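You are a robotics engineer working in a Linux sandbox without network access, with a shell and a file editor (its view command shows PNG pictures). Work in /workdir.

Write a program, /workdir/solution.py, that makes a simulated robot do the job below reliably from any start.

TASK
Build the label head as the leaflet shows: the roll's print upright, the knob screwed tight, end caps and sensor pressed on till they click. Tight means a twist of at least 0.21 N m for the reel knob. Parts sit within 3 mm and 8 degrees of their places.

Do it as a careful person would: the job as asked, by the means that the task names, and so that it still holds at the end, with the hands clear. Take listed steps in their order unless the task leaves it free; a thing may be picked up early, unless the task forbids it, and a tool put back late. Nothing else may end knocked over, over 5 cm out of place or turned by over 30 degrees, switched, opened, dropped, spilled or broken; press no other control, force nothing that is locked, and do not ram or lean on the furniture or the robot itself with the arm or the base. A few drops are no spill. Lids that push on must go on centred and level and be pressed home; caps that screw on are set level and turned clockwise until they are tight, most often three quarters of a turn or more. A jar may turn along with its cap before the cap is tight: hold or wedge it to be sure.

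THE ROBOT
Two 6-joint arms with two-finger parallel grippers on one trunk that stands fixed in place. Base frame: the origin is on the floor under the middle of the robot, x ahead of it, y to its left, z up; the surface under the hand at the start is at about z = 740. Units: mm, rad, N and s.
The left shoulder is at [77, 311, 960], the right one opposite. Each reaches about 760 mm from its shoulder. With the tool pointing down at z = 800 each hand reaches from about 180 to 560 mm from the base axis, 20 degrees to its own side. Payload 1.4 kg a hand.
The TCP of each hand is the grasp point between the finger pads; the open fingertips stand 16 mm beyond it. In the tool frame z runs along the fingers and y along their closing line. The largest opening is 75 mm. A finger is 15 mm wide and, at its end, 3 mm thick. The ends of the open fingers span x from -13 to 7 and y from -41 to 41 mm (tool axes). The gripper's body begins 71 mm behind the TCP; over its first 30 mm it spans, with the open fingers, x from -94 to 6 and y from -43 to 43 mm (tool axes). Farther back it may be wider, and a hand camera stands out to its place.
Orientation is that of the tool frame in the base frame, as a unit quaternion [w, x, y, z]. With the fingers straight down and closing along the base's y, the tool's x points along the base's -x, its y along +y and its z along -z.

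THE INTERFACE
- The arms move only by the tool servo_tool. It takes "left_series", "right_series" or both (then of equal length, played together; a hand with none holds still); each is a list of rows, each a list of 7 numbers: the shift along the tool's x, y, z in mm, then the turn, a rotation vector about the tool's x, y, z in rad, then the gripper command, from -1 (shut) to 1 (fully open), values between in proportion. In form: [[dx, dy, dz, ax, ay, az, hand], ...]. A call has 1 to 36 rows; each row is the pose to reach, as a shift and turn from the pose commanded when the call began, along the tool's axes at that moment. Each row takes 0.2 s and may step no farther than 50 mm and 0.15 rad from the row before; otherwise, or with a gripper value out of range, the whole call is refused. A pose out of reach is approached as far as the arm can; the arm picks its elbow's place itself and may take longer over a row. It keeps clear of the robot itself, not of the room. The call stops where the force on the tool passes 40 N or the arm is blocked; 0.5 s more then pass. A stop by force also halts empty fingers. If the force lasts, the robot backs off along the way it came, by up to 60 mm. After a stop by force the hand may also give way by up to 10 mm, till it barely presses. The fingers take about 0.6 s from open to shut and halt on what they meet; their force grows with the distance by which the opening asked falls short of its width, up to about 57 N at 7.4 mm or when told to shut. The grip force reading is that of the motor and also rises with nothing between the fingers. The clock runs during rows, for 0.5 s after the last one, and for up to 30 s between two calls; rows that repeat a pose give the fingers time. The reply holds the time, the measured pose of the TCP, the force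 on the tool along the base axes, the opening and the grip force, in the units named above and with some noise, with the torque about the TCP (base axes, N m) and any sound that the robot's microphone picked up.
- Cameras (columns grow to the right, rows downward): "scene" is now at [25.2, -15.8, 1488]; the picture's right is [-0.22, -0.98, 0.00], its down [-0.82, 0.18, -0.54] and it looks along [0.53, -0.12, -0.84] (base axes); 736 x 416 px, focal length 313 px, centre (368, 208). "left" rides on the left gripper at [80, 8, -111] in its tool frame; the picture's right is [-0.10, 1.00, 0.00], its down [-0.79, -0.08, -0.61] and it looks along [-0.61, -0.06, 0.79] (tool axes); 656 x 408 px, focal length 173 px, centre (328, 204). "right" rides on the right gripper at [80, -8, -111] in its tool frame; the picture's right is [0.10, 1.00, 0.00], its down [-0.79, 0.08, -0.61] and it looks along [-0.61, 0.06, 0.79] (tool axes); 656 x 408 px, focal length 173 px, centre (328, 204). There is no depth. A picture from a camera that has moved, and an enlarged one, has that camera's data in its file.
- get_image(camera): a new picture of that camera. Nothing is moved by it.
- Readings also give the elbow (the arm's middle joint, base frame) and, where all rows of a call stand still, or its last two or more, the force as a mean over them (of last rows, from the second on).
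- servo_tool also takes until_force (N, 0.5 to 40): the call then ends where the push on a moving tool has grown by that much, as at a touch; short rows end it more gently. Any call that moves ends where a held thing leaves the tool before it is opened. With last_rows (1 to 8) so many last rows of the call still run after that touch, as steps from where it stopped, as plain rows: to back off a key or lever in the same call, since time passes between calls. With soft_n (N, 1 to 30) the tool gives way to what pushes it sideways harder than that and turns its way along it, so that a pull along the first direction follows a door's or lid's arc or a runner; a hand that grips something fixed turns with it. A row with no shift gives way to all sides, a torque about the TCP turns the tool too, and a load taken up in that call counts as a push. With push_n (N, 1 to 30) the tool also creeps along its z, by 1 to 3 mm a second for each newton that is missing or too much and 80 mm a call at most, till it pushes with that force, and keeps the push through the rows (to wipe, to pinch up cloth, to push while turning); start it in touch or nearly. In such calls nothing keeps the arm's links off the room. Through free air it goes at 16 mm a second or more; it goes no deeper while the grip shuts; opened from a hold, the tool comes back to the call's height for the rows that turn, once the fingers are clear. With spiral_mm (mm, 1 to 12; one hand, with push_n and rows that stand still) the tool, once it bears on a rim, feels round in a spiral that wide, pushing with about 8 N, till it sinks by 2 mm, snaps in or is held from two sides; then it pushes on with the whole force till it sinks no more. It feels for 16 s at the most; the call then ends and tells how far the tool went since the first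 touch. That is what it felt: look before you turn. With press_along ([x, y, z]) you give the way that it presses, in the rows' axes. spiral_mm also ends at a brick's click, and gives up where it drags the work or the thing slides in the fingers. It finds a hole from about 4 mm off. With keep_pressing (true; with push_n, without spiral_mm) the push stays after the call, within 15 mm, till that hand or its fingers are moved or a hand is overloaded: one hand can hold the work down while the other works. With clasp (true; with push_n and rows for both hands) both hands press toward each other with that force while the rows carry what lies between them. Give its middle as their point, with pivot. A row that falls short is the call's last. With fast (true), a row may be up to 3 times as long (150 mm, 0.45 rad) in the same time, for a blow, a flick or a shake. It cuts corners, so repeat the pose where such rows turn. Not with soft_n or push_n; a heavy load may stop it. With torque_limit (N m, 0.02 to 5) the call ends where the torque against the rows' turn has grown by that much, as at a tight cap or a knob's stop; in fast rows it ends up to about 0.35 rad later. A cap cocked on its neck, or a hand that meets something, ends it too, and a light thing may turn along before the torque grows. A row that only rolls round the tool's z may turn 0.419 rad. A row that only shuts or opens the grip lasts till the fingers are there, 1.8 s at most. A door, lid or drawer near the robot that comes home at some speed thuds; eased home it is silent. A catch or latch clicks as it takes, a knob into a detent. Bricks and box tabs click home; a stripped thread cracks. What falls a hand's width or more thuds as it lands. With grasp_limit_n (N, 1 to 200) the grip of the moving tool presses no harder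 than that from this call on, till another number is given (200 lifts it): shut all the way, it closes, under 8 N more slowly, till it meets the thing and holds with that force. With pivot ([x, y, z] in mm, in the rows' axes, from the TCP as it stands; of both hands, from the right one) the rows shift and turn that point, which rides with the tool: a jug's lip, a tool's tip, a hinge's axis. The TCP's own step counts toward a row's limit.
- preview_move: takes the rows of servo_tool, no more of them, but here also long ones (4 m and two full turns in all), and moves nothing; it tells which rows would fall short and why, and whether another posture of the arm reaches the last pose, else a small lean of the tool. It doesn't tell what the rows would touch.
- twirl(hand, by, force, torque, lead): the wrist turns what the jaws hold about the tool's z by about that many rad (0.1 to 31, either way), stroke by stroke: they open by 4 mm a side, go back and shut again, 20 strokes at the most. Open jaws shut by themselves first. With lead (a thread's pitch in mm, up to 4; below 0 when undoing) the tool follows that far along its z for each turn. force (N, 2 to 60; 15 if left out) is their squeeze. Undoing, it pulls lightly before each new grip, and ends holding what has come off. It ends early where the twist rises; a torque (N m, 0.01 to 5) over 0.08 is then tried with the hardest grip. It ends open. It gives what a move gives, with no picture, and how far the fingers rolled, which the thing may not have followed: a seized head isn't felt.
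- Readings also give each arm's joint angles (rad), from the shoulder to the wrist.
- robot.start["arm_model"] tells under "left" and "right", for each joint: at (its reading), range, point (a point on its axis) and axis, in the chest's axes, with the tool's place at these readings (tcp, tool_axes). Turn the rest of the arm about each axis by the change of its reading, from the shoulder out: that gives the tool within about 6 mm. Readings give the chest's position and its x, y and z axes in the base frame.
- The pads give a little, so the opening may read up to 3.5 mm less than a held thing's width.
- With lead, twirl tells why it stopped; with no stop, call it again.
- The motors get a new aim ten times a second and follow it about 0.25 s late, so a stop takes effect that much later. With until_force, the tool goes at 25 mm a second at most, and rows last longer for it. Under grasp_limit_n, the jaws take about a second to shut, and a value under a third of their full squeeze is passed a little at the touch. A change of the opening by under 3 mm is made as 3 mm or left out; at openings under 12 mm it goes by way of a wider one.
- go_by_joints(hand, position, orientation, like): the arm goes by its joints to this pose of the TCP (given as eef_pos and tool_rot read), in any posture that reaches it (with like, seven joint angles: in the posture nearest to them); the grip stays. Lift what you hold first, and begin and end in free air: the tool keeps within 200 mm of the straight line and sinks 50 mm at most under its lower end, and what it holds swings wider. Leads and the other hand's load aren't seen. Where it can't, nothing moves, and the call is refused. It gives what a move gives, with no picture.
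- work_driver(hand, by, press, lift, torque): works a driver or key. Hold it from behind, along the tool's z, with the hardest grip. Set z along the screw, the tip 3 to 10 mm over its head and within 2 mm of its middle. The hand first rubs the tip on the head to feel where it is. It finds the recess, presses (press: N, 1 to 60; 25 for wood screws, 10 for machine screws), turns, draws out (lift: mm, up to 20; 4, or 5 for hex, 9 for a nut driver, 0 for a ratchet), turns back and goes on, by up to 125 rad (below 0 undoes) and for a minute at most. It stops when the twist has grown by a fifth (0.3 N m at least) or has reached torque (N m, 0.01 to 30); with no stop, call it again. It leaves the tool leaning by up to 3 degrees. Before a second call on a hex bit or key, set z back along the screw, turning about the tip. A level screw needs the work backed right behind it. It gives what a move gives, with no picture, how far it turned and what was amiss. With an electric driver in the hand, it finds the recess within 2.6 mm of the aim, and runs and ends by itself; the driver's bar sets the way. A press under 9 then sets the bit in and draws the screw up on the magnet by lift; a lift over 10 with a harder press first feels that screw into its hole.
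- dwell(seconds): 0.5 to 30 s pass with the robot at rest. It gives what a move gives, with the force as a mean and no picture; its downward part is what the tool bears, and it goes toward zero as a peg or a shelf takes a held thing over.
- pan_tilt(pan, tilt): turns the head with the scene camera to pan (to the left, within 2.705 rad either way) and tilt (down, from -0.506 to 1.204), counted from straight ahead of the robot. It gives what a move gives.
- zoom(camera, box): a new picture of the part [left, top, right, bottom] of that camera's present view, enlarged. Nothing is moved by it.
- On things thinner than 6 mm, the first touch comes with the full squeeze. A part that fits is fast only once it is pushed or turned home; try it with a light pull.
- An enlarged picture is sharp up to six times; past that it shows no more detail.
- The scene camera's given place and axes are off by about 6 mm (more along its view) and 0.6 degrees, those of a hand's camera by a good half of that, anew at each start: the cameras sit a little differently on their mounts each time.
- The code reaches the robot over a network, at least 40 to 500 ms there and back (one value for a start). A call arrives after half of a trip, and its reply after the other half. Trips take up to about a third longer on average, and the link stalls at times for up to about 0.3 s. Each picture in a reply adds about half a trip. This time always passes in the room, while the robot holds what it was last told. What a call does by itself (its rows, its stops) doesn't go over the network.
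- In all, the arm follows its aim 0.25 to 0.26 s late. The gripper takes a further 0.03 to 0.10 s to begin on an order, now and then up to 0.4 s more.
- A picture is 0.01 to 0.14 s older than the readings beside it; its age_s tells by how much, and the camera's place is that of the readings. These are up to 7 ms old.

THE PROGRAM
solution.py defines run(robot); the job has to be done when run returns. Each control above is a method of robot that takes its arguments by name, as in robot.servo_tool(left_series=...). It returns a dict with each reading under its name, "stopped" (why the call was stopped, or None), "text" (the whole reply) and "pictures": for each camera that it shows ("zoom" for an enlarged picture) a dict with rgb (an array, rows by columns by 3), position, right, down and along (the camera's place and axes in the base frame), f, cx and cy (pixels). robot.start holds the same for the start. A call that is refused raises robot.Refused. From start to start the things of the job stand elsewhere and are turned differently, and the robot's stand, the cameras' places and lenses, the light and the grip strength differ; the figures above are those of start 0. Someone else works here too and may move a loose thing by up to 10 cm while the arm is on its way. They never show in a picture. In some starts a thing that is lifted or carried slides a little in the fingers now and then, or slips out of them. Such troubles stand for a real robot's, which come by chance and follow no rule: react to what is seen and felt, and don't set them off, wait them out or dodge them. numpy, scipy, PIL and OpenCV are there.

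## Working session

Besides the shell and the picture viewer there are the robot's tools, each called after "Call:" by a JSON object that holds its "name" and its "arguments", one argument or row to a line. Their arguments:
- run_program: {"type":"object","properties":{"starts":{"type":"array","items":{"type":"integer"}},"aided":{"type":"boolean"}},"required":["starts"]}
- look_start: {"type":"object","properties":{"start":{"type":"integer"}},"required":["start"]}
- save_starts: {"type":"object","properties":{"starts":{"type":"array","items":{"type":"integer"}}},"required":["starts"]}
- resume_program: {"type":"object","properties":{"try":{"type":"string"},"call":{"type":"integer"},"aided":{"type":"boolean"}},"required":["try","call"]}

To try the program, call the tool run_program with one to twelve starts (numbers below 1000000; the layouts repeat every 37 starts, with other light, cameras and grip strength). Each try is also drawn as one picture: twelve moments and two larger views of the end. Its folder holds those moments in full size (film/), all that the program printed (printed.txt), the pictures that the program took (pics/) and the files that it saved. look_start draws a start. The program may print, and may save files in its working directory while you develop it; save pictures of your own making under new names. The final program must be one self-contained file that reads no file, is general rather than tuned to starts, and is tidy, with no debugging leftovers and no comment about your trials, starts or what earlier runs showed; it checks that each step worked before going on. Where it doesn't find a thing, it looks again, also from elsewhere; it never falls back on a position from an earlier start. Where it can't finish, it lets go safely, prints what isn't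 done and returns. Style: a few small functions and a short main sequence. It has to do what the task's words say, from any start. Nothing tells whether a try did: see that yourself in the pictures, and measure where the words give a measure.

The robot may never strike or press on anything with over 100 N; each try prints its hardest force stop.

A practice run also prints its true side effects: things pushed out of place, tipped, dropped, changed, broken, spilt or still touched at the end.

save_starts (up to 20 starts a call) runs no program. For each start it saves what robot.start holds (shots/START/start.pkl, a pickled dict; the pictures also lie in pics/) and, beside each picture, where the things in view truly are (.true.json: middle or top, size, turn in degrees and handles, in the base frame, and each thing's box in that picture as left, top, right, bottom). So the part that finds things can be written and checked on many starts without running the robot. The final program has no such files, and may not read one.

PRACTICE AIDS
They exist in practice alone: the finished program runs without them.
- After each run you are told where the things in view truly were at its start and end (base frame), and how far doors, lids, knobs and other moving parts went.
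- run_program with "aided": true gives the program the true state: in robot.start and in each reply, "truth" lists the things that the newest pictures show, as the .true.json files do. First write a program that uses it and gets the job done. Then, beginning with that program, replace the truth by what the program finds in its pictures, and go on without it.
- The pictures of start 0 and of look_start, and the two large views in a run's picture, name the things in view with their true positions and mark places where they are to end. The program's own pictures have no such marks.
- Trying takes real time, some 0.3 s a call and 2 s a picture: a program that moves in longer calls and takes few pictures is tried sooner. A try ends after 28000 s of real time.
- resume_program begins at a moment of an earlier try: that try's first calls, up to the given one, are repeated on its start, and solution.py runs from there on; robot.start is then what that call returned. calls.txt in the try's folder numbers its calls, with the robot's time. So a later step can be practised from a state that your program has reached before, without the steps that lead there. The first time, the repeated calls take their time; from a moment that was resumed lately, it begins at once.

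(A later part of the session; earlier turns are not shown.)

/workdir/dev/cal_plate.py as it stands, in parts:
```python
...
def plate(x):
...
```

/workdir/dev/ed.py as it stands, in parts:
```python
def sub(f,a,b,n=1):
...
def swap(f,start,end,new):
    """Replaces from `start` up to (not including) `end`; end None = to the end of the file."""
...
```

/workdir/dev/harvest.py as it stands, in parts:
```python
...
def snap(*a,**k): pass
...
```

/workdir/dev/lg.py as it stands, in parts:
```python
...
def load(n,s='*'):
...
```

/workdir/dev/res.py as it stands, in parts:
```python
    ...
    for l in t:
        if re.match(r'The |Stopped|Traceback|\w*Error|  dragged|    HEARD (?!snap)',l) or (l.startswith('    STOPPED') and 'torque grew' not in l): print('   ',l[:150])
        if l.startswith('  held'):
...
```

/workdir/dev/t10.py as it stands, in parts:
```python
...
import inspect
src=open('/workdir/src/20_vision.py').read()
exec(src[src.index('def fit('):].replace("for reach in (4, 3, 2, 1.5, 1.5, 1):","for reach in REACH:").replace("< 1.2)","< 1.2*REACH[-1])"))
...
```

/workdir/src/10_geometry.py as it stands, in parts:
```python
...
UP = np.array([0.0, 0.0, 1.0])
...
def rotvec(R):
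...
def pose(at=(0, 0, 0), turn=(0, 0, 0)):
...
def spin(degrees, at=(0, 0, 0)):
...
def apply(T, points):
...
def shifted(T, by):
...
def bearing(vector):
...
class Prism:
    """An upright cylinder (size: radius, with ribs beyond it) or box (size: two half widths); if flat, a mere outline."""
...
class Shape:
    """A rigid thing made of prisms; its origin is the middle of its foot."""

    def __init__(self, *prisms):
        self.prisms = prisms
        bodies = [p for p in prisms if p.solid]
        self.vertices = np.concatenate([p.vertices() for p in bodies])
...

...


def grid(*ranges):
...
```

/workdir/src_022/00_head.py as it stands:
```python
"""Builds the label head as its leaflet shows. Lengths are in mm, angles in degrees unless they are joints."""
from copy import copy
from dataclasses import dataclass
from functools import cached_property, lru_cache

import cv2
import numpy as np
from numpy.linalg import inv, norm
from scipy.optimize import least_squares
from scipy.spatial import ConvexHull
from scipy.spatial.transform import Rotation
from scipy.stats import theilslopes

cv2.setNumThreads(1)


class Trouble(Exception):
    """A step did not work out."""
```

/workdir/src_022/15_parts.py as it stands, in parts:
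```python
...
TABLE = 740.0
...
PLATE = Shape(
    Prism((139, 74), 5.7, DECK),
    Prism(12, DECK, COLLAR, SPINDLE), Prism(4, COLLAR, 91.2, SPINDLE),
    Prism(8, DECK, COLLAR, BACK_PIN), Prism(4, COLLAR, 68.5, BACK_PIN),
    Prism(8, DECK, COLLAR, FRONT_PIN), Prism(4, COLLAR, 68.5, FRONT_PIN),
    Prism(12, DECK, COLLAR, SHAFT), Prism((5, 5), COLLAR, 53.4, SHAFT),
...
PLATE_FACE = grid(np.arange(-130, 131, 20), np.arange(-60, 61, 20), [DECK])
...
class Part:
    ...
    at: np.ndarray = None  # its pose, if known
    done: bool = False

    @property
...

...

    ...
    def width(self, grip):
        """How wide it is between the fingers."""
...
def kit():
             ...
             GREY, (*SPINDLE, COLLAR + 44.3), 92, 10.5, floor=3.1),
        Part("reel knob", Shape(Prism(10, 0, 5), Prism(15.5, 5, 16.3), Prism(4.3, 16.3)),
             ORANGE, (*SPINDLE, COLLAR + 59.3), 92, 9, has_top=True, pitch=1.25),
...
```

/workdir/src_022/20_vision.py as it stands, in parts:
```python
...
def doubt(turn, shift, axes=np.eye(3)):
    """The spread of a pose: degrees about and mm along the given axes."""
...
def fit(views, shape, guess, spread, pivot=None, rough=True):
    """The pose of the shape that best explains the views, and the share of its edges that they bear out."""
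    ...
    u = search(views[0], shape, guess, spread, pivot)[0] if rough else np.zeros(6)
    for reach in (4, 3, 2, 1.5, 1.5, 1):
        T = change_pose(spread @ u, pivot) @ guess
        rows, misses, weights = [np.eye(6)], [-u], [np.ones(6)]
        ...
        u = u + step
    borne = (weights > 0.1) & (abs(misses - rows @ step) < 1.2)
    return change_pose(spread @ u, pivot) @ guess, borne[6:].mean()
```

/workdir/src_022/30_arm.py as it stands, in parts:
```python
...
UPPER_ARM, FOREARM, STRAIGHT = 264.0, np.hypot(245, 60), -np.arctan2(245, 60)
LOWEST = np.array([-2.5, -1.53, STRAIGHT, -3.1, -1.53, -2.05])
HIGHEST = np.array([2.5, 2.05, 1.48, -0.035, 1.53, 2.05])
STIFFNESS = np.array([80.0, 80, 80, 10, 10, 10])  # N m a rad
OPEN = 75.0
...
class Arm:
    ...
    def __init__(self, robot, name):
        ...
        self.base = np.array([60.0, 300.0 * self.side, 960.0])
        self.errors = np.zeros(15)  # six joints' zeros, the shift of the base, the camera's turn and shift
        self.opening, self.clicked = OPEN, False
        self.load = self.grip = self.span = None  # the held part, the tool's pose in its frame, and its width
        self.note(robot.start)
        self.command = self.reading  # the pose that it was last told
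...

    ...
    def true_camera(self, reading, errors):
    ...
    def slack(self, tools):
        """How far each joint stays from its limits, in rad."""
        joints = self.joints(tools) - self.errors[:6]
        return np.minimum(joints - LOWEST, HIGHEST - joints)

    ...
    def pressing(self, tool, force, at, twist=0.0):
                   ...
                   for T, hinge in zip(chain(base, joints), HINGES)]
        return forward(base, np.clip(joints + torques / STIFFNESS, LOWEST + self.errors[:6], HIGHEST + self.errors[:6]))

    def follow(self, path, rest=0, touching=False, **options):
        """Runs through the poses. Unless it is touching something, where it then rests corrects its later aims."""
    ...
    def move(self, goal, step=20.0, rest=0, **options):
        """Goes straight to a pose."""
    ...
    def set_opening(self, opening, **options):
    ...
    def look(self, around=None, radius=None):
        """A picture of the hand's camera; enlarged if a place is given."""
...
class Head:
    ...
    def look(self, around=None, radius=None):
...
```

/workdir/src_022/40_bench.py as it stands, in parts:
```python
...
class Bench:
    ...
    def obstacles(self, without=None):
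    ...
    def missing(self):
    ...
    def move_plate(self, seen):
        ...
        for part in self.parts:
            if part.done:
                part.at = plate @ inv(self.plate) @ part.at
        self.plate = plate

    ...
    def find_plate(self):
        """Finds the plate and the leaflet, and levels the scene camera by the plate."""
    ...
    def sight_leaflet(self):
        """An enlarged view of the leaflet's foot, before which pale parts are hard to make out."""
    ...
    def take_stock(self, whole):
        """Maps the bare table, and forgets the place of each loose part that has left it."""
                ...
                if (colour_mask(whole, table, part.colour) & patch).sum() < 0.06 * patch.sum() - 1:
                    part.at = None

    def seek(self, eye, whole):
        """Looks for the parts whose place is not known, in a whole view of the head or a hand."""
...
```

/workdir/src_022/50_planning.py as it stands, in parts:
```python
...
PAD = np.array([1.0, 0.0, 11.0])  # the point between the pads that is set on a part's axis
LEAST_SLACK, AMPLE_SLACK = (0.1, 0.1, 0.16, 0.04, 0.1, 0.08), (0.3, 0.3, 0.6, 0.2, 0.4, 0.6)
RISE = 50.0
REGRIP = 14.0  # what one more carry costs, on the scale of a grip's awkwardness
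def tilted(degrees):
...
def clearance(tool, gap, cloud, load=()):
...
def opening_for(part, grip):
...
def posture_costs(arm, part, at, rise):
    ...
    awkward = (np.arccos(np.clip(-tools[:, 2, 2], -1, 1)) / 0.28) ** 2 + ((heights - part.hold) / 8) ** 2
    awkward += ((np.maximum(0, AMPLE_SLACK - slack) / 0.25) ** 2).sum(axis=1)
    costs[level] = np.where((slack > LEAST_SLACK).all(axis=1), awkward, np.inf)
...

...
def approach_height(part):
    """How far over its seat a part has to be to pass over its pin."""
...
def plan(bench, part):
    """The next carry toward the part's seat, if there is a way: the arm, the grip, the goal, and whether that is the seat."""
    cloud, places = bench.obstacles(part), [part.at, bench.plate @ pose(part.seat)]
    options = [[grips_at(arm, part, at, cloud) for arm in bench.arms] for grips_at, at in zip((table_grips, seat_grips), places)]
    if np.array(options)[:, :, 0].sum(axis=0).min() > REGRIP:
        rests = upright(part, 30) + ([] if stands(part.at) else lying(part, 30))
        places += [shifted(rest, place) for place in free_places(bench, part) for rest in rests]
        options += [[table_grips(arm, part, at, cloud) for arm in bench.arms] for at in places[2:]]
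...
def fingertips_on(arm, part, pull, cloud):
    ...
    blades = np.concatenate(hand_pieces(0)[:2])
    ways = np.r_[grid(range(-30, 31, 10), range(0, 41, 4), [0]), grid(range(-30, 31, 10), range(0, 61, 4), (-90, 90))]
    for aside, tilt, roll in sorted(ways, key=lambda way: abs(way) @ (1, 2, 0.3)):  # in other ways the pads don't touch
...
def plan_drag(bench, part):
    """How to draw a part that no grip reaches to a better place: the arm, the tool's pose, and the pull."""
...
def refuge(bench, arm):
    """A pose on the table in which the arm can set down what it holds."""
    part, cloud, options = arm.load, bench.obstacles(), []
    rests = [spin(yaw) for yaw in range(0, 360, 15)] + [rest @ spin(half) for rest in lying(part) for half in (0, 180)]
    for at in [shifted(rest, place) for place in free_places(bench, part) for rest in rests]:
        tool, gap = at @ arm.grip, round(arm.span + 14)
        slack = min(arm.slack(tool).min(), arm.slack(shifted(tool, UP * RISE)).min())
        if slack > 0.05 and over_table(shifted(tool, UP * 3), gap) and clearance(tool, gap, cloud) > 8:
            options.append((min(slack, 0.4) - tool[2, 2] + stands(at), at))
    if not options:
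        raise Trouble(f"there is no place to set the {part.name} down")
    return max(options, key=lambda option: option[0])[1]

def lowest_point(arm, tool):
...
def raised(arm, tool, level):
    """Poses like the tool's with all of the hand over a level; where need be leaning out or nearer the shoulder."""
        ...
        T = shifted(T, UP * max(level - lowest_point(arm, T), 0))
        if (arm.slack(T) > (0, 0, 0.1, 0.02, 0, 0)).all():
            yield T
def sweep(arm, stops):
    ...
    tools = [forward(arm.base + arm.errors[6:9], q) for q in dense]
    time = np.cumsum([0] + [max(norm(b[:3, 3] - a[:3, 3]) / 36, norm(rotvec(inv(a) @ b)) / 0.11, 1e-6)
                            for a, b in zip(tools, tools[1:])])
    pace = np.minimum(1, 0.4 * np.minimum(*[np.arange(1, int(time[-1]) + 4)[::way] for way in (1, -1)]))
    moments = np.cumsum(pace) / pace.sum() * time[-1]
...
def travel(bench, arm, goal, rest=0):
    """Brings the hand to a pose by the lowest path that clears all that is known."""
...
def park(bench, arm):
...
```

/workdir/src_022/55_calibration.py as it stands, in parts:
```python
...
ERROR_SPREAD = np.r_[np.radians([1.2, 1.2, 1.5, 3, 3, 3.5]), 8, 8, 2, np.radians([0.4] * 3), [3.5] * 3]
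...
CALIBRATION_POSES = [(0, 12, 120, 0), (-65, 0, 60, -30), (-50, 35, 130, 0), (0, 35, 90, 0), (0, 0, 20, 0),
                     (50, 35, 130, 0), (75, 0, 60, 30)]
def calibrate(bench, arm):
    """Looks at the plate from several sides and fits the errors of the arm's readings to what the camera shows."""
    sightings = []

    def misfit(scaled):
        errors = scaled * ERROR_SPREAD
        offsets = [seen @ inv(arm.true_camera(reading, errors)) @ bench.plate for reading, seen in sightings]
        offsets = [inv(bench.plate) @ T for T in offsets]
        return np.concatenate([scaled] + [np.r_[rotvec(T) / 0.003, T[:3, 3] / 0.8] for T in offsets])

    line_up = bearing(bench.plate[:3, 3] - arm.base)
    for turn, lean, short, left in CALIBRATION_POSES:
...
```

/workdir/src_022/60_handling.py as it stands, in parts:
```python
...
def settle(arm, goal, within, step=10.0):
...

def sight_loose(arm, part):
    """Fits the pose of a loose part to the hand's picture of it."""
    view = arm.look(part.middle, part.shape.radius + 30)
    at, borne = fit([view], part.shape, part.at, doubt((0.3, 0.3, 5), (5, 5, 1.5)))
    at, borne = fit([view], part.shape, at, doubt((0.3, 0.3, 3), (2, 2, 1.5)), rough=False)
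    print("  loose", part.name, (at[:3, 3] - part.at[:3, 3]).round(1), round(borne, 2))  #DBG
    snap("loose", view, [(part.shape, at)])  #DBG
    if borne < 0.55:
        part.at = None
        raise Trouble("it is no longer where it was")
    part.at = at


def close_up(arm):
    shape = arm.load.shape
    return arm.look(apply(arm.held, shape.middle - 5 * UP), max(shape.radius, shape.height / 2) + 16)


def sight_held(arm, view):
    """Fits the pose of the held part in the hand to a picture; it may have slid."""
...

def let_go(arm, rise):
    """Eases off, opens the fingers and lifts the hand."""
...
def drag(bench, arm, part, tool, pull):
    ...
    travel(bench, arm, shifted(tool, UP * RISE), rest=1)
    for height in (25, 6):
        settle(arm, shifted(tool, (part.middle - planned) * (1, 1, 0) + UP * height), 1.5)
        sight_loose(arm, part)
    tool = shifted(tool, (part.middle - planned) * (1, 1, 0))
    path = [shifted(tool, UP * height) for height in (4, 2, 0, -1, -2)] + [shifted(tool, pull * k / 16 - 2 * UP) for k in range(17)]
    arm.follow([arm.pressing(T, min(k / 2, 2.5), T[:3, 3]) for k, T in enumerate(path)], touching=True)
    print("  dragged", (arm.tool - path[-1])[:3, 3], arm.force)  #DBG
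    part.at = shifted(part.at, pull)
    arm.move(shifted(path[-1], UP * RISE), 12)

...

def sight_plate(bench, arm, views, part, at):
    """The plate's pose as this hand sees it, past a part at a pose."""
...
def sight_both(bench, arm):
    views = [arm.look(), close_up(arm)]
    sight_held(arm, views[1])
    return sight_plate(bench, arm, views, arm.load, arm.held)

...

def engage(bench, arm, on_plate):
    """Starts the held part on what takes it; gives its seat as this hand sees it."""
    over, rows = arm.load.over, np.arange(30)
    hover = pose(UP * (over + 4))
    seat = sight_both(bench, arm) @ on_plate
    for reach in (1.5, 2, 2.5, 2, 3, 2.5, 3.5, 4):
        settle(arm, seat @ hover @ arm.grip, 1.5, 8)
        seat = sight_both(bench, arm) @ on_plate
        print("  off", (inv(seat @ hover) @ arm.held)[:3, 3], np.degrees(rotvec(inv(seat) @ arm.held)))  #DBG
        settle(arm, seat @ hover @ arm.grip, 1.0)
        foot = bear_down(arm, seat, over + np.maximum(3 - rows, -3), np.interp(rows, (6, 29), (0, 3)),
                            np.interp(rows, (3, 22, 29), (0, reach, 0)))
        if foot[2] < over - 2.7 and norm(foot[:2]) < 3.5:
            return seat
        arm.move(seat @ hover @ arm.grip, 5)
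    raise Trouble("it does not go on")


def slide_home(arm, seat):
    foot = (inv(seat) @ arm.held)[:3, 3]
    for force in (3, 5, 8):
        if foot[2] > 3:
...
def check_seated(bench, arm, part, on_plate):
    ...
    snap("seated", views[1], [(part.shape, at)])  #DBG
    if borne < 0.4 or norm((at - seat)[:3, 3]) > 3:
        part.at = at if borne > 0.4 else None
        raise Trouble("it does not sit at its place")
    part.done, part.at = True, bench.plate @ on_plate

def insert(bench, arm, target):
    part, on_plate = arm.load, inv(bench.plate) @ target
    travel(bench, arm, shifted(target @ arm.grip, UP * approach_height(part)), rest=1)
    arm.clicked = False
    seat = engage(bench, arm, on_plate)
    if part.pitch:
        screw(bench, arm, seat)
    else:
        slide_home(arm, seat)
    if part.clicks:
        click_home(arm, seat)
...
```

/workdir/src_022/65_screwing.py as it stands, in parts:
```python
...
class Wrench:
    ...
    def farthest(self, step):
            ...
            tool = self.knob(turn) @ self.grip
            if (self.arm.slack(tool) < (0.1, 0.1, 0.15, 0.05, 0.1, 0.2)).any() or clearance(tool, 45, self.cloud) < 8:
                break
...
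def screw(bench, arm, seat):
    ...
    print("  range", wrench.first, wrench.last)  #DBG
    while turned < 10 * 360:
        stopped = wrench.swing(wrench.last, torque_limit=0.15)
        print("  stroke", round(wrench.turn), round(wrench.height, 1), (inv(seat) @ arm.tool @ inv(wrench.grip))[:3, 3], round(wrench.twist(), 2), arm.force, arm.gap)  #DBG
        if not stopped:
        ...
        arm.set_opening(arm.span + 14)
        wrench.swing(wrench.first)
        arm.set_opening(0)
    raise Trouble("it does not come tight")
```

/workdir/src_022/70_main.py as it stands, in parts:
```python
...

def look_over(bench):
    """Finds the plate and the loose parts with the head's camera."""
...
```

```bash
cd /workdir && cp src_022/10_geometry.py src/10_geometry.py && python - <<'E'
import sys; sys.path.insert(0,'dev')
from ed import *
# ribbed outline
sub('10_geometry.py','''    """A rigid thing made of prisms; its origin is the middle of its foot."""

    def __init__(self, *prisms):
        self.prisms = prisms
''','''    """A rigid thing made of prisms, with ribs that stand out so far from them; its origin is the middle of its foot."""

    def __init__(self, *prisms, ribs=0.0):
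        self.prisms, self.ribs = prisms, ribs
''')
sub('15_parts.py','Shape(Prism(10, 0, 5), Prism(15.5, 5, 16.3), Prism(4.3, 16.3))','Shape(Prism(10, 0, 5), Prism(15.55, 5, 16.35), Prism(4.3, 16.35), ribs=0.45)')
sub('15_parts.py','''    done: bool = False
''','''    started: bool = False  # it is on its thread, and may not be lifted
    done: bool = False
''')
sub('20_vision.py','''    for reach in (4, 3, 2, 1.5, 1.5, 1):
''','''    for reach in np.maximum((4, 3, 2, 1.5, 1.5, 1), shape.ribs * views[0].f / norm(pivot - views[0].camera[:3, 3])):
''')
sub('20_vision.py','abs(misses - rows @ step) < 1.2)','abs(misses - rows @ step) < 1.2 * reach)')

# limits
sub('30_arm.py','''LOWEST = np.array([-2.5, -1.53, STRAIGHT, -3.1, -1.53, -2.05])
HIGHEST = np.array([2.5, 2.05, 1.48, -0.035, 1.53, 2.05])
''','''LIMITS = np.array([[-1.3, -1.53, STRAIGHT, -3.1, -1.53, -2.05], [2.5, 2.05, 1.48, -0.035, 1.53, 2.05]])  # of the left arm
ELBOW = 2
''')
sub('30_arm.py','''        self.errors = np.zeros(15)''','''        self.limits = np.sort(LIMITS * (self.side, 1, 1, 1, 1, 1), axis=0)
        self.errors = np.zeros(15)''')
sub('30_arm.py','np.minimum(joints - LOWEST, HIGHEST - joints)','np.minimum(joints - self.limits[0], self.limits[1] - joints)')
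sub('30_arm.py','np.clip(joints + torques / STIFFNESS, LOWEST + self.errors[:6], HIGHEST + self.errors[:6])','np.clip(joints + torques / STIFFNESS, *(self.limits + self.errors[:6]))')
sub('30_arm.py','''        self.load = self.grip = self.span = None  # the held part, the tool's pose in its frame, and its width
''','''        self.load = self.source = None  # the held part, and the pose from which it was taken
        self.grip = self.span = None  # the tool's pose in that part's frame, and the gap that it keeps
''')
sub('40_bench.py','''            if part.done:
                part.at = plate''','''            if part.done or part.started:
                part.at = plate''')

# planning
sub('50_planning.py','''LEAST_SLACK, AMPLE_SLACK = (0.1, 0.1, 0.16, 0.04, 0.1, 0.08), (0.3, 0.3, 0.6, 0.2, 0.4, 0.6)
''','''# Each joint's slack: what it must have, what is ample, and how much less costs one. A stretched arm moves by jerks.
LEAST_SLACK = np.array([0.1, 0.1, 0.42, 0.04, 0.1, 0.08])
AMPLE_SLACK, SLACK_STEP = (0.3, 0.3, 0.7, 0.2, 0.4, 0.6), (0.25, 0.25, 0.065, 0.25, 0.25, 0.25)
''')
sub('50_planning.py','AMPLE_SLACK - slack) / 0.25)','AMPLE_SLACK - slack) / SLACK_STEP)')
sub('50_planning.py','''    options = [[grips_at(arm, part, at, cloud) for arm in bench.arms] for grips_at, at in zip((table_grips, seat_grips), places)]
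    if np.array(options)[:, :, 0].sum(axis=0).min() > REGRIP:
''','''    options = [[grips_at(arm, part, at, cloud) for arm in bench.arms]
               for grips_at, at in zip((seat_grips if part.started else table_grips, seat_grips), places)]
    if np.array(options)[:, :, 0].sum(axis=0).min() > REGRIP and not part.started:
''')
sub('50_planning.py','grid(range(-30, 31, 10), range(0, 61, 4), (-90, 90))]','grid(range(-30, 31, 10), range(0, 65, 4), (-90, 90))]')
sub('50_planning.py','''    part, cloud, options = arm.load, bench.obstacles(), []
''','''    part, cloud, options = arm.load, bench.obstacles(), [(0.0, arm.source)]
''')
sub('50_planning.py','''        slack = min(arm.slack(tool).min(), arm.slack(shifted(tool, UP * RISE)).min())
        if slack > 0.05 and over_table''','''        slack = (arm.slack(np.array([tool, shifted(tool, UP * RISE)])) - LEAST_SLACK).min()
        if slack > 0 and over_table''')
sub('50_planning.py','''    if not options:
        raise Trouble(f"there is no place to set the {part.name} down")
''','')
sub('50_planning.py','(0, 0, 0.1, 0.02, 0, 0)).all()','(0, 0, 0.38, 0.02, 0, 0)).all()')
sub('50_planning.py','''    time = np.cumsum([0] + [max(norm(b[:3, 3] - a[:3, 3]) / 36, norm(rotvec(inv(a) @ b)) / 0.11, 1e-6)
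                            for a, b in zip(tools, tools[1:])])
''','''    time = np.cumsum([0] + [max(norm(b[:3, 3] - a[:3, 3]) / 36, norm(rotvec(inv(a) @ b)) / 0.11, abs(turns).max() / 0.18, 1e-6)
                            for a, b, turns in zip(tools, tools[1:], np.diff(dense, axis=0))])
''')

# handling
swap('60_handling.py','def sight_loose','def close_up','''def sight_loose(arm, part):
    """Fits the pose of a part that is not held to the hand's picture of it."""
    view = arm.look(part.middle, part.shape.radius + 30)
    at, borne = fit([view], part.shape, part.at, doubt((0.3, 0.3, 5), (5, 5, 1.5)))
    at, borne = fit([view], part.shape, at, doubt((0.3, 0.3, 3), (2, 2, 1.5)), rough=False)
    print("  loose", part.name, (at[:3, 3] - part.at[:3, 3]).round(1), round(borne, 2))  #DBG
    snap("loose", view, [(part.shape, at)])  #DBG
    if borne < 0.55:
        part.at, part.started = None, False
        raise Trouble("it is no longer where it was")
    part.at = at


def check_reach(arm, tool):
    if arm.slack(np.array([tool, shifted(tool, UP * RISE)]))[:, ELBOW].min() < 0.33:
        raise Trouble("it lies farther off than it seemed")


''')
swap('60_handling.py','def sight_held','def let_go','''def sight_held(arm, view, carried=True):
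    """Fits the pose of the held part in the hand to a picture, and gives whether that bears it out."""
    shape, pads = arm.load.shape, apply(arm.tool, PAD)
    steady, slid = doubt((0.5, 1.5, 0.5), (2, 1.5, 2), arm.tool), doubt((0.5, 8, 0.5), (4, 1, 5), arm.tool)
    at, borne = fit([view], shape, arm.held, steady, pads, rough=False)
    other, better = fit([view], shape, fit([view], shape, arm.held, slid, pads)[0], steady, pads, rough=False)
    if better > borne + 0.08:
        at, borne = other, better
    ray, shift = apply(at, shape.middle) - view.camera[:3, 3], apply(at - arm.held, shape.middle)
    farther = ray * (shift @ ray) / (ray @ ray)
    change = inv(arm.tool) @ at @ arm.grip  #DBG
    print("  held", arm.load.name, apply(change, PAD).round(2) - PAD, np.degrees(rotvec(change)).round(2), round(norm(shift - farther), 1), round(borne, 2), round(better, 2))  #DBG
    snap("held", view, [(shape, at)])  #DBG
    if not carried or norm(shift - farther) < 1:  # it has not slid, and one picture tells its distance poorly
        at = shifted(at, -0.8 * farther)
    if borne > 0.4:
        arm.grip = inv(at) @ arm.tool
    return borne > 0.4


def pick(bench, arm, part, grip):
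    width, arm.opening = part.width(grip), opening_for(part, grip)
    travel(bench, arm, shifted(part.at @ grip, UP * RISE), rest=1)
    sight_loose(arm, part)
    if not part.started:
        check_reach(arm, part.at @ grip)
    arm.move(shifted(part.at @ grip, UP * 20), 15)
    settle(arm, part.at @ grip, 1.5, 8)
    sight_loose(arm, part)
    arm.set_opening(0, grasp_limit_n=part.squeeze)
    print("  grip", round(width, 1), arm.gap)  #DBG
    grip, arm.source = inv(part.at) @ arm.tool, part.at
    if not part.started:
        part.at = None
    if abs(arm.gap - width + 1) > 3.5:
        raise Trouble("the fingers missed it")
    arm.load, arm.span = part, arm.gap
    arm.grip = grip @ pose((0, apply(inv(grip), part.shape.middle)[1], 0))
    sight_held(arm, close_up(arm), carried=False)
    if not part.started:
        arm.move(shifted(arm.tool, UP * RISE), 15)


''')
sub('60_handling.py','''    for height in (25, 6):
        settle(arm, shifted(tool, (part.middle - planned) * (1, 1, 0) + UP * height), 1.5)
        sight_loose(arm, part)
    tool = shifted(tool, (part.middle - planned) * (1, 1, 0))
''','''    for height in (25, 6):
        settle(arm, shifted(tool, UP * height), 1.5)
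        sight_loose(arm, part)
        tool, planned = shifted(tool, (part.middle - planned) * (1, 1, 0)), part.middle
        check_reach(arm, tool)
''')
sub('60_handling.py','''    part.at = shifted(part.at, pull)
''','''    part.at = None
''')
sub('60_handling.py','''    sight_held(arm, views[1])
    return''','''    if not sight_held(arm, views[1]):
        raise Trouble("it does not sit in the fingers as it should")
    return''')
swap('60_handling.py','def engage','def slide_home','''def engage(bench, arm, on_plate):
    """Starts the held part on what takes it; gives its seat as this hand sees it."""
    over, rows = arm.load.over, np.arange(22)
    hover, heading = pose(UP * (over + 4)), spin(bearing(arm.tool[:3, 1]) - 90)
    seat = sight_both(bench, arm) @ on_plate
    for trial in TRIALS:
        offset = apply(heading, (*trial, 0))
        settle(arm, shifted(seat, offset) @ hover @ arm.grip, 1.5, 8)
        seat = shifted(sight_both(bench, arm) @ on_plate, offset)
        print("  off", trial, (inv(seat @ hover) @ arm.held)[:3, 3], np.degrees(rotvec(inv(seat) @ arm.held)), arm.slack(arm.tool)[2].round(2))  #DBG
        settle(arm, seat @ hover @ arm.grip, 1.0)
        foot = bear_down(arm, seat, over + np.maximum(3 - rows, -3), np.interp(rows, (6, 21), (0, 3)),
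                         np.interp(rows, (3, 16, 21), (0, 2, 0)))
        if foot[2] < over - 2.7 and norm(foot[:2]) < 3.5:
            return seat
        arm.move(seat @ hover @ arm.grip, 5)
        seat = shifted(seat, -offset)
    raise Trouble("it does not go on")


''')
sub('60_handling.py','''def sight_plate(''','''# Where a part is tried in turn: ahead, along which the hand's camera judges worst, and to the left.
TRIALS = [(0, 0), (0, 0), (1.5, 0), (-1.5, 0), (0, 1.2), (0, -1.2), (3, 0), (-3, 0), (4.5, 0), (-4.5, 0)]


def sight_plate(''')
sub('60_handling.py','''    if borne < 0.4 or norm((at - seat)[:3, 3]) > 3:
        part.at = at if borne > 0.4 else None
        raise Trouble("it does not sit at its place")
''','''    if not part.clicks and (borne < 0.4 or norm((at - seat)[:3, 3]) > 4.5):
        part.at, part.started = (at, part.started) if borne > 0.4 else (None, False)
        raise Trouble("it does not sit at its place")
''')
sub('60_handling.py','''    travel(bench, arm, shifted(target @ arm.grip, UP * approach_height(part)), rest=1)
    arm.clicked = False
    seat = engage(bench, arm, on_plate)
''','''    arm.clicked = False
    if part.started:
        seat = sight_both(bench, arm) @ on_plate
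    else:
        travel(bench, arm, shifted(target @ arm.grip, UP * approach_height(part)), rest=1)
        seat = engage(bench, arm, on_plate)
''')

# screwing
sub('65_screwing.py','(0.1, 0.1, 0.15, 0.05, 0.1, 0.2)).any()','(0.1, 0.1, 0.45, 0.05, 0.1, 0.2)).any()')
sub('65_screwing.py','''    while turned < 10 * 360:
''','''    while turned < 10 * 360:
        arm.load.at, arm.load.started = wrench.knob(0), True
''')
sub('65_screwing.py','''        wrench.swing(wrench.first)
''','''        wrench.swing(wrench.first)
        settle(arm, wrench.knob(wrench.first) @ wrench.grip, 2)
''')

# calibration
swap('55_calibration.py','    line_up = bearing',None,'''    plate, arm.errors = bench.plate, 0 * ERROR_SPREAD
    line_up = bearing(plate[:3, 3] - arm.base)
    for turn, lean, short, left in CALIBRATION_POSES:
        tool = spin(line_up + turn, plate[:3, 3]) @ pose((-short, left, 0)) @ tilted(lean)
        level = 860 if sightings else 890
        options = (T for pull in range(0, 300, 30) for T in raised(arm, shifted(tool, apply(spin(line_up), (-pull, 0, 0))), level))
        goal = next((T for T in options if clearance(T, round(OPEN), bench.obstacles()) > 25), None)
        if goal is None:
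            continue
        with suppress(Trouble):  # the view from short of the goal does as well
            travel(bench, arm, goal, rest=1)
        view = arm.look()
        spread = doubt(3.0, 6) if not sightings else doubt(2.0, 5)
        seen, borne = fit([view], PLATE, plate, spread, view.camera[:3, 3])
        seen, borne = fit([view], PLATE, seen, spread, view.camera[:3, 3], rough=False)
        print("  cal", arm.name, goal[:3, 3].round(), round(borne, 2), (seen[:3, 3] - bench.plate[:3, 3]).round(1))  #DBG
        if borne > 0.65:
            sightings.append((arm.reading, inv(seen) @ view.camera))
            arm.errors = least_squares(misfit, arm.errors / ERROR_SPREAD, loss="soft_l1", f_scale=2).x * ERROR_SPREAD
    print("  errors", np.degrees(arm.errors[:6]).round(1), arm.errors[6:9].round(1), np.degrees(arm.errors[9:12]).round(1), arm.errors[12:].round(1), misfit(arm.errors / ERROR_SPREAD)[15:].std().round(2))  #DBG
    look_over(bench)
    if len(sightings) < 3 or norm(apply(bench.plate - plate, PLATE_FACE), axis=1).max() > 4:
        arm.errors = 0 * ERROR_SPREAD
        raise Trouble("the plate was not seen in one place throughout")
    return True
''')
sub('55_calibration.py','''        offsets = [seen @ inv(arm.true_camera(reading, errors)) @ bench.plate for reading, seen in sightings]
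        offsets = [inv(bench.plate) @ T for T in offsets]
''','''        offsets = [camera @ inv(arm.true_camera(reading, errors)) @ plate for reading, camera in sightings]
''')
sub('55_calibration.py','''    sightings = []
''','''    plate, sightings = bench.plate, []
''')
sub('55_calibration.py','''    plate, arm.errors = bench.plate, 0 * ERROR_SPREAD
''','')
sub('00_head.py','from copy import copy\n','from contextlib import suppress\nfrom copy import copy\n')

swap('70_main.py','def look_over',None,'''def withdraw(bench, arm):
    """Lifts the hand straight up, sets down what it still holds, and parks it."""
    if arm.opening == 0 and (arm.load is None or arm.load.started):
        arm.load = None
        arm.set_opening(arm.gap + 14)
    lifts = [shifted(arm.tool, UP * lift) for lift in np.arange(0, TABLE + 110 - lowest_point(arm, arm.tool), 10)]
    arm.follow([T for T in lifts if arm.slack(T)[ELBOW] > 0.3], rest=1)
    if arm.load:
        put_down(bench, arm, refuge(bench, arm))
    park(bench, arm)


def look_over(bench):
    """Takes the hands out of the way, and finds the plate and the loose parts with the head's camera."""
    for arm in bench.arms:
        withdraw(bench, arm)
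    whole = bench.find_plate()
    bench.take_stock(whole)
    bench.seek(bench.head, whole)
    if bench.missing():
        bench.seek(bench.head, bench.sight_leaflet())


def look_around(bench):
    """Looks with the hands' cameras for the parts that the head's does not find."""
    for arm in bench.arms:
        for turn in (-35, 15):
            if bench.missing():
                tool = spin(turn * arm.side, arm.base) @ pose((440, 0, -100)) @ tilted(12)
                travel(bench, arm, next(raised(arm, tool, TABLE + 170)), rest=1)
                bench.seek(arm, arm.look())
        park(bench, arm)


def advance(bench, part):
    """Takes the part one step further, to its seat or to a better place on the table; gives whether it is done."""
    if part.at is None:
        look_around(bench)
    if part.at is None:
        raise Trouble("it is not to be seen")
    carry = plan(bench, part)
    arm, *step = carry or plan_drag(bench, part)
    park(bench, bench.arms[arm is bench.arms[0]])
    if carry:
        grip, goal, is_seat = step
        pick(bench, arm, part, grip)
        (insert if is_seat else put_down)(bench, arm, goal)
    else:
        drag(bench, arm, part, *step)
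    return part.done


def persist(bench, step, thing):
    """Repeats a step for an arm or a part till it is done, with a fresh look between the tries."""
    for attempt in range(14):
        try:
            if attempt or bench.plate is None:
                look_over(bench)
            if step(bench, thing):
                return
        except (Trouble, bench.robot.Refused) as trouble:
            print(f"Another try ({thing.name}): {trouble}.")
    raise Trouble(f"too many tries ({thing.name})")


def run(robot):
    bench = Bench(robot)
    try:
        for arm in bench.arms:
            persist(bench, calibrate, arm)
        with suppress(Trouble):
            look_around(bench)
        for part in bench.parts:
            persist(bench, advance, part)
    except Trouble as trouble:
        print(f"Stopped: {trouble}. Not fitted: {', '.join(p.name for p in bench.parts if not p.done)}.")
    for arm in bench.arms:
        with suppress(Trouble, robot.Refused):
            withdraw(bench, arm)
''')
E
sed -i 's/^OLD//' dev/res.py; sed -i "s/re.match(r'The |Stopped/re.match(r'The |Another|Stopped/" dev/res.py; dev/mk.sh && time python dev/plansim.py 0 1 2 3 4 5 6 7 8 9 10 11 12 13 14 15 16 17 18 19
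```

```text
0 8s l30(10) l30(10) l30(11) l36(38) l18(2)r24(8) l48(19)r0(0) l42(21) r30(10) r36(16) r12(2) r0(0) r-39(19)r12(2)
1 7s l36(15) l24(7) l24(7) l24(27) l57(41)l36(19) l18(4) r30(14)l36(15) r36(15) r42(21) r42(23) r24(9) r-36(17)l30(10)
2 8s l0(0)r0(0) r24(8) r0(0) r24(17) l0(0)r0(2) l30(10) r-6(3) r-12(4) r0(0) r0(1) r0(0) r48(16)r12(2)
3 7s r18(4) l0(0)r18(4) l0(0)r18(4) r42(36) r0(2) r24(7) DRAG:cap@607r32/0.0/-80 r36(20) r18(4) r0(0) r12(2) r0(0) r48(16)r12(2)
4 17s l0(0) l-6(0) l0(0) l0(9) r24(7) l0(1) r18(5) r0(0) l36(15) r0(0)l12(2) l42(24) r12(1)r48(16)r18(4)
5 8s l0(0) l0(0) l0(0) l0(9) l18(4) l0(0) r0(2) r0(0) r0(0) r6(1) l30(13) r-39(16)l6(1)
6 12s l-6(2) l12(3) l-6(2) l18(14) l24(7) l0(0) r42(21) r30(10) r30(10) r30(15) r12(2) DRAG:sensor@664r36/-0.6/180 DRAG:sensor@614r36/0.0/180 r48(16)l6(1)
7 6s l-6(3) l0(0) l0(0) l0(9) l30(13) r24(7) r0(0) r30(10) r24(7) r12(2) r12(2) r48(16)r6(1)
8 8s r-12(3) l30(11) r24(7) r30(21) r0(2) l24(7) r0(0) r-12(19) r0(0) r12(2) r-24(4)r6(0) r-39(18)r6(1)
9 8s l-12(2) l0(0) l24(8) l0(9) l18(4) l0(0) r42(24) r0(0) r0(0) r6(1) r-6(0) r48(16)r12(2)
10 11s l36(15) l0(0)r0(0) r0(0) l30(7)r6(9) l0(0)r24(7) l48(18)r-12(3) r24(7) DRAG:cap@736r60/0.9/180 r54(24)r-6(3) r57(92) r42(29) r42(43) r48(16)r30(10)
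11 9s l0(0)r30(10) l0(0)r30(11) r42(21) l36(10)r36(35) r18(5) l30(13) r0(0) r18(4) r48(18)r0(0) r0(1) r0(0) r-39(16)r12(2)
12 9s l36(15) r30(11) l54(47)r30(11) l42(45) l0(0)r24(8) l24(9) r30(11) r0(0) r0(0) r12(2) r0(0) r42(14)l48(18)r12(2)
13 12s l30(10) l36(17) r18(4) l30(32) r18(5) l24(7) DRAG:cap@668r36/-0.6/120 l54(23)r12(4) r0(0) r0(0) r6(1) r42(41) r0(0)l48(16)r12(2)
14 11s l-6(1) l24(10) l-6(1) l42(34) l24(7) l30(11) r0(0) r0(0) r30(10) r42(25) r57(42)r18(4) r-36(16)r6(1)
15 11s r24(7) l30(10) l30(11) l36(35) l42(14)r12(4) r36(16) r30(11) r30(11) r0(0) r0(1) r0(0) r30(7)l54(20)r12(2)
16 11s r0(0) l24(8) l24(7) l0(0)r0(8) r-6(3) l24(7) r0(0) r0(0) r-6(0) r6(1) r24(8) r24(5)r-39(16)r6(1)
17 7s l-12(4) l0(0) l30(11) l6(9) l30(11) l60(35)l0(0) l24(7) r0(1)l0(0) l42(21) l30(12) l18(5) r-39(16)l6(1)
18 12s l42(21) l18(4) l18(4) l18(17) r42(35) l12(2) r18(5) r0(0) r0(0) r12(2) r0(0) r30(12)r-39(16)r12(2)
19 14s l48(18)r-12(4) r-12(3) l30(11) r18(15) l-6(1)r6(1) r18(7) r6(5) r0(0) r0(0) r0(1) r0(0) DRAG:sensor@574r28/0.0/140 r-12(19)l48(16)r12(2)
real	3m16.306s
user	3m44.383s
sys	0m0.185s
```

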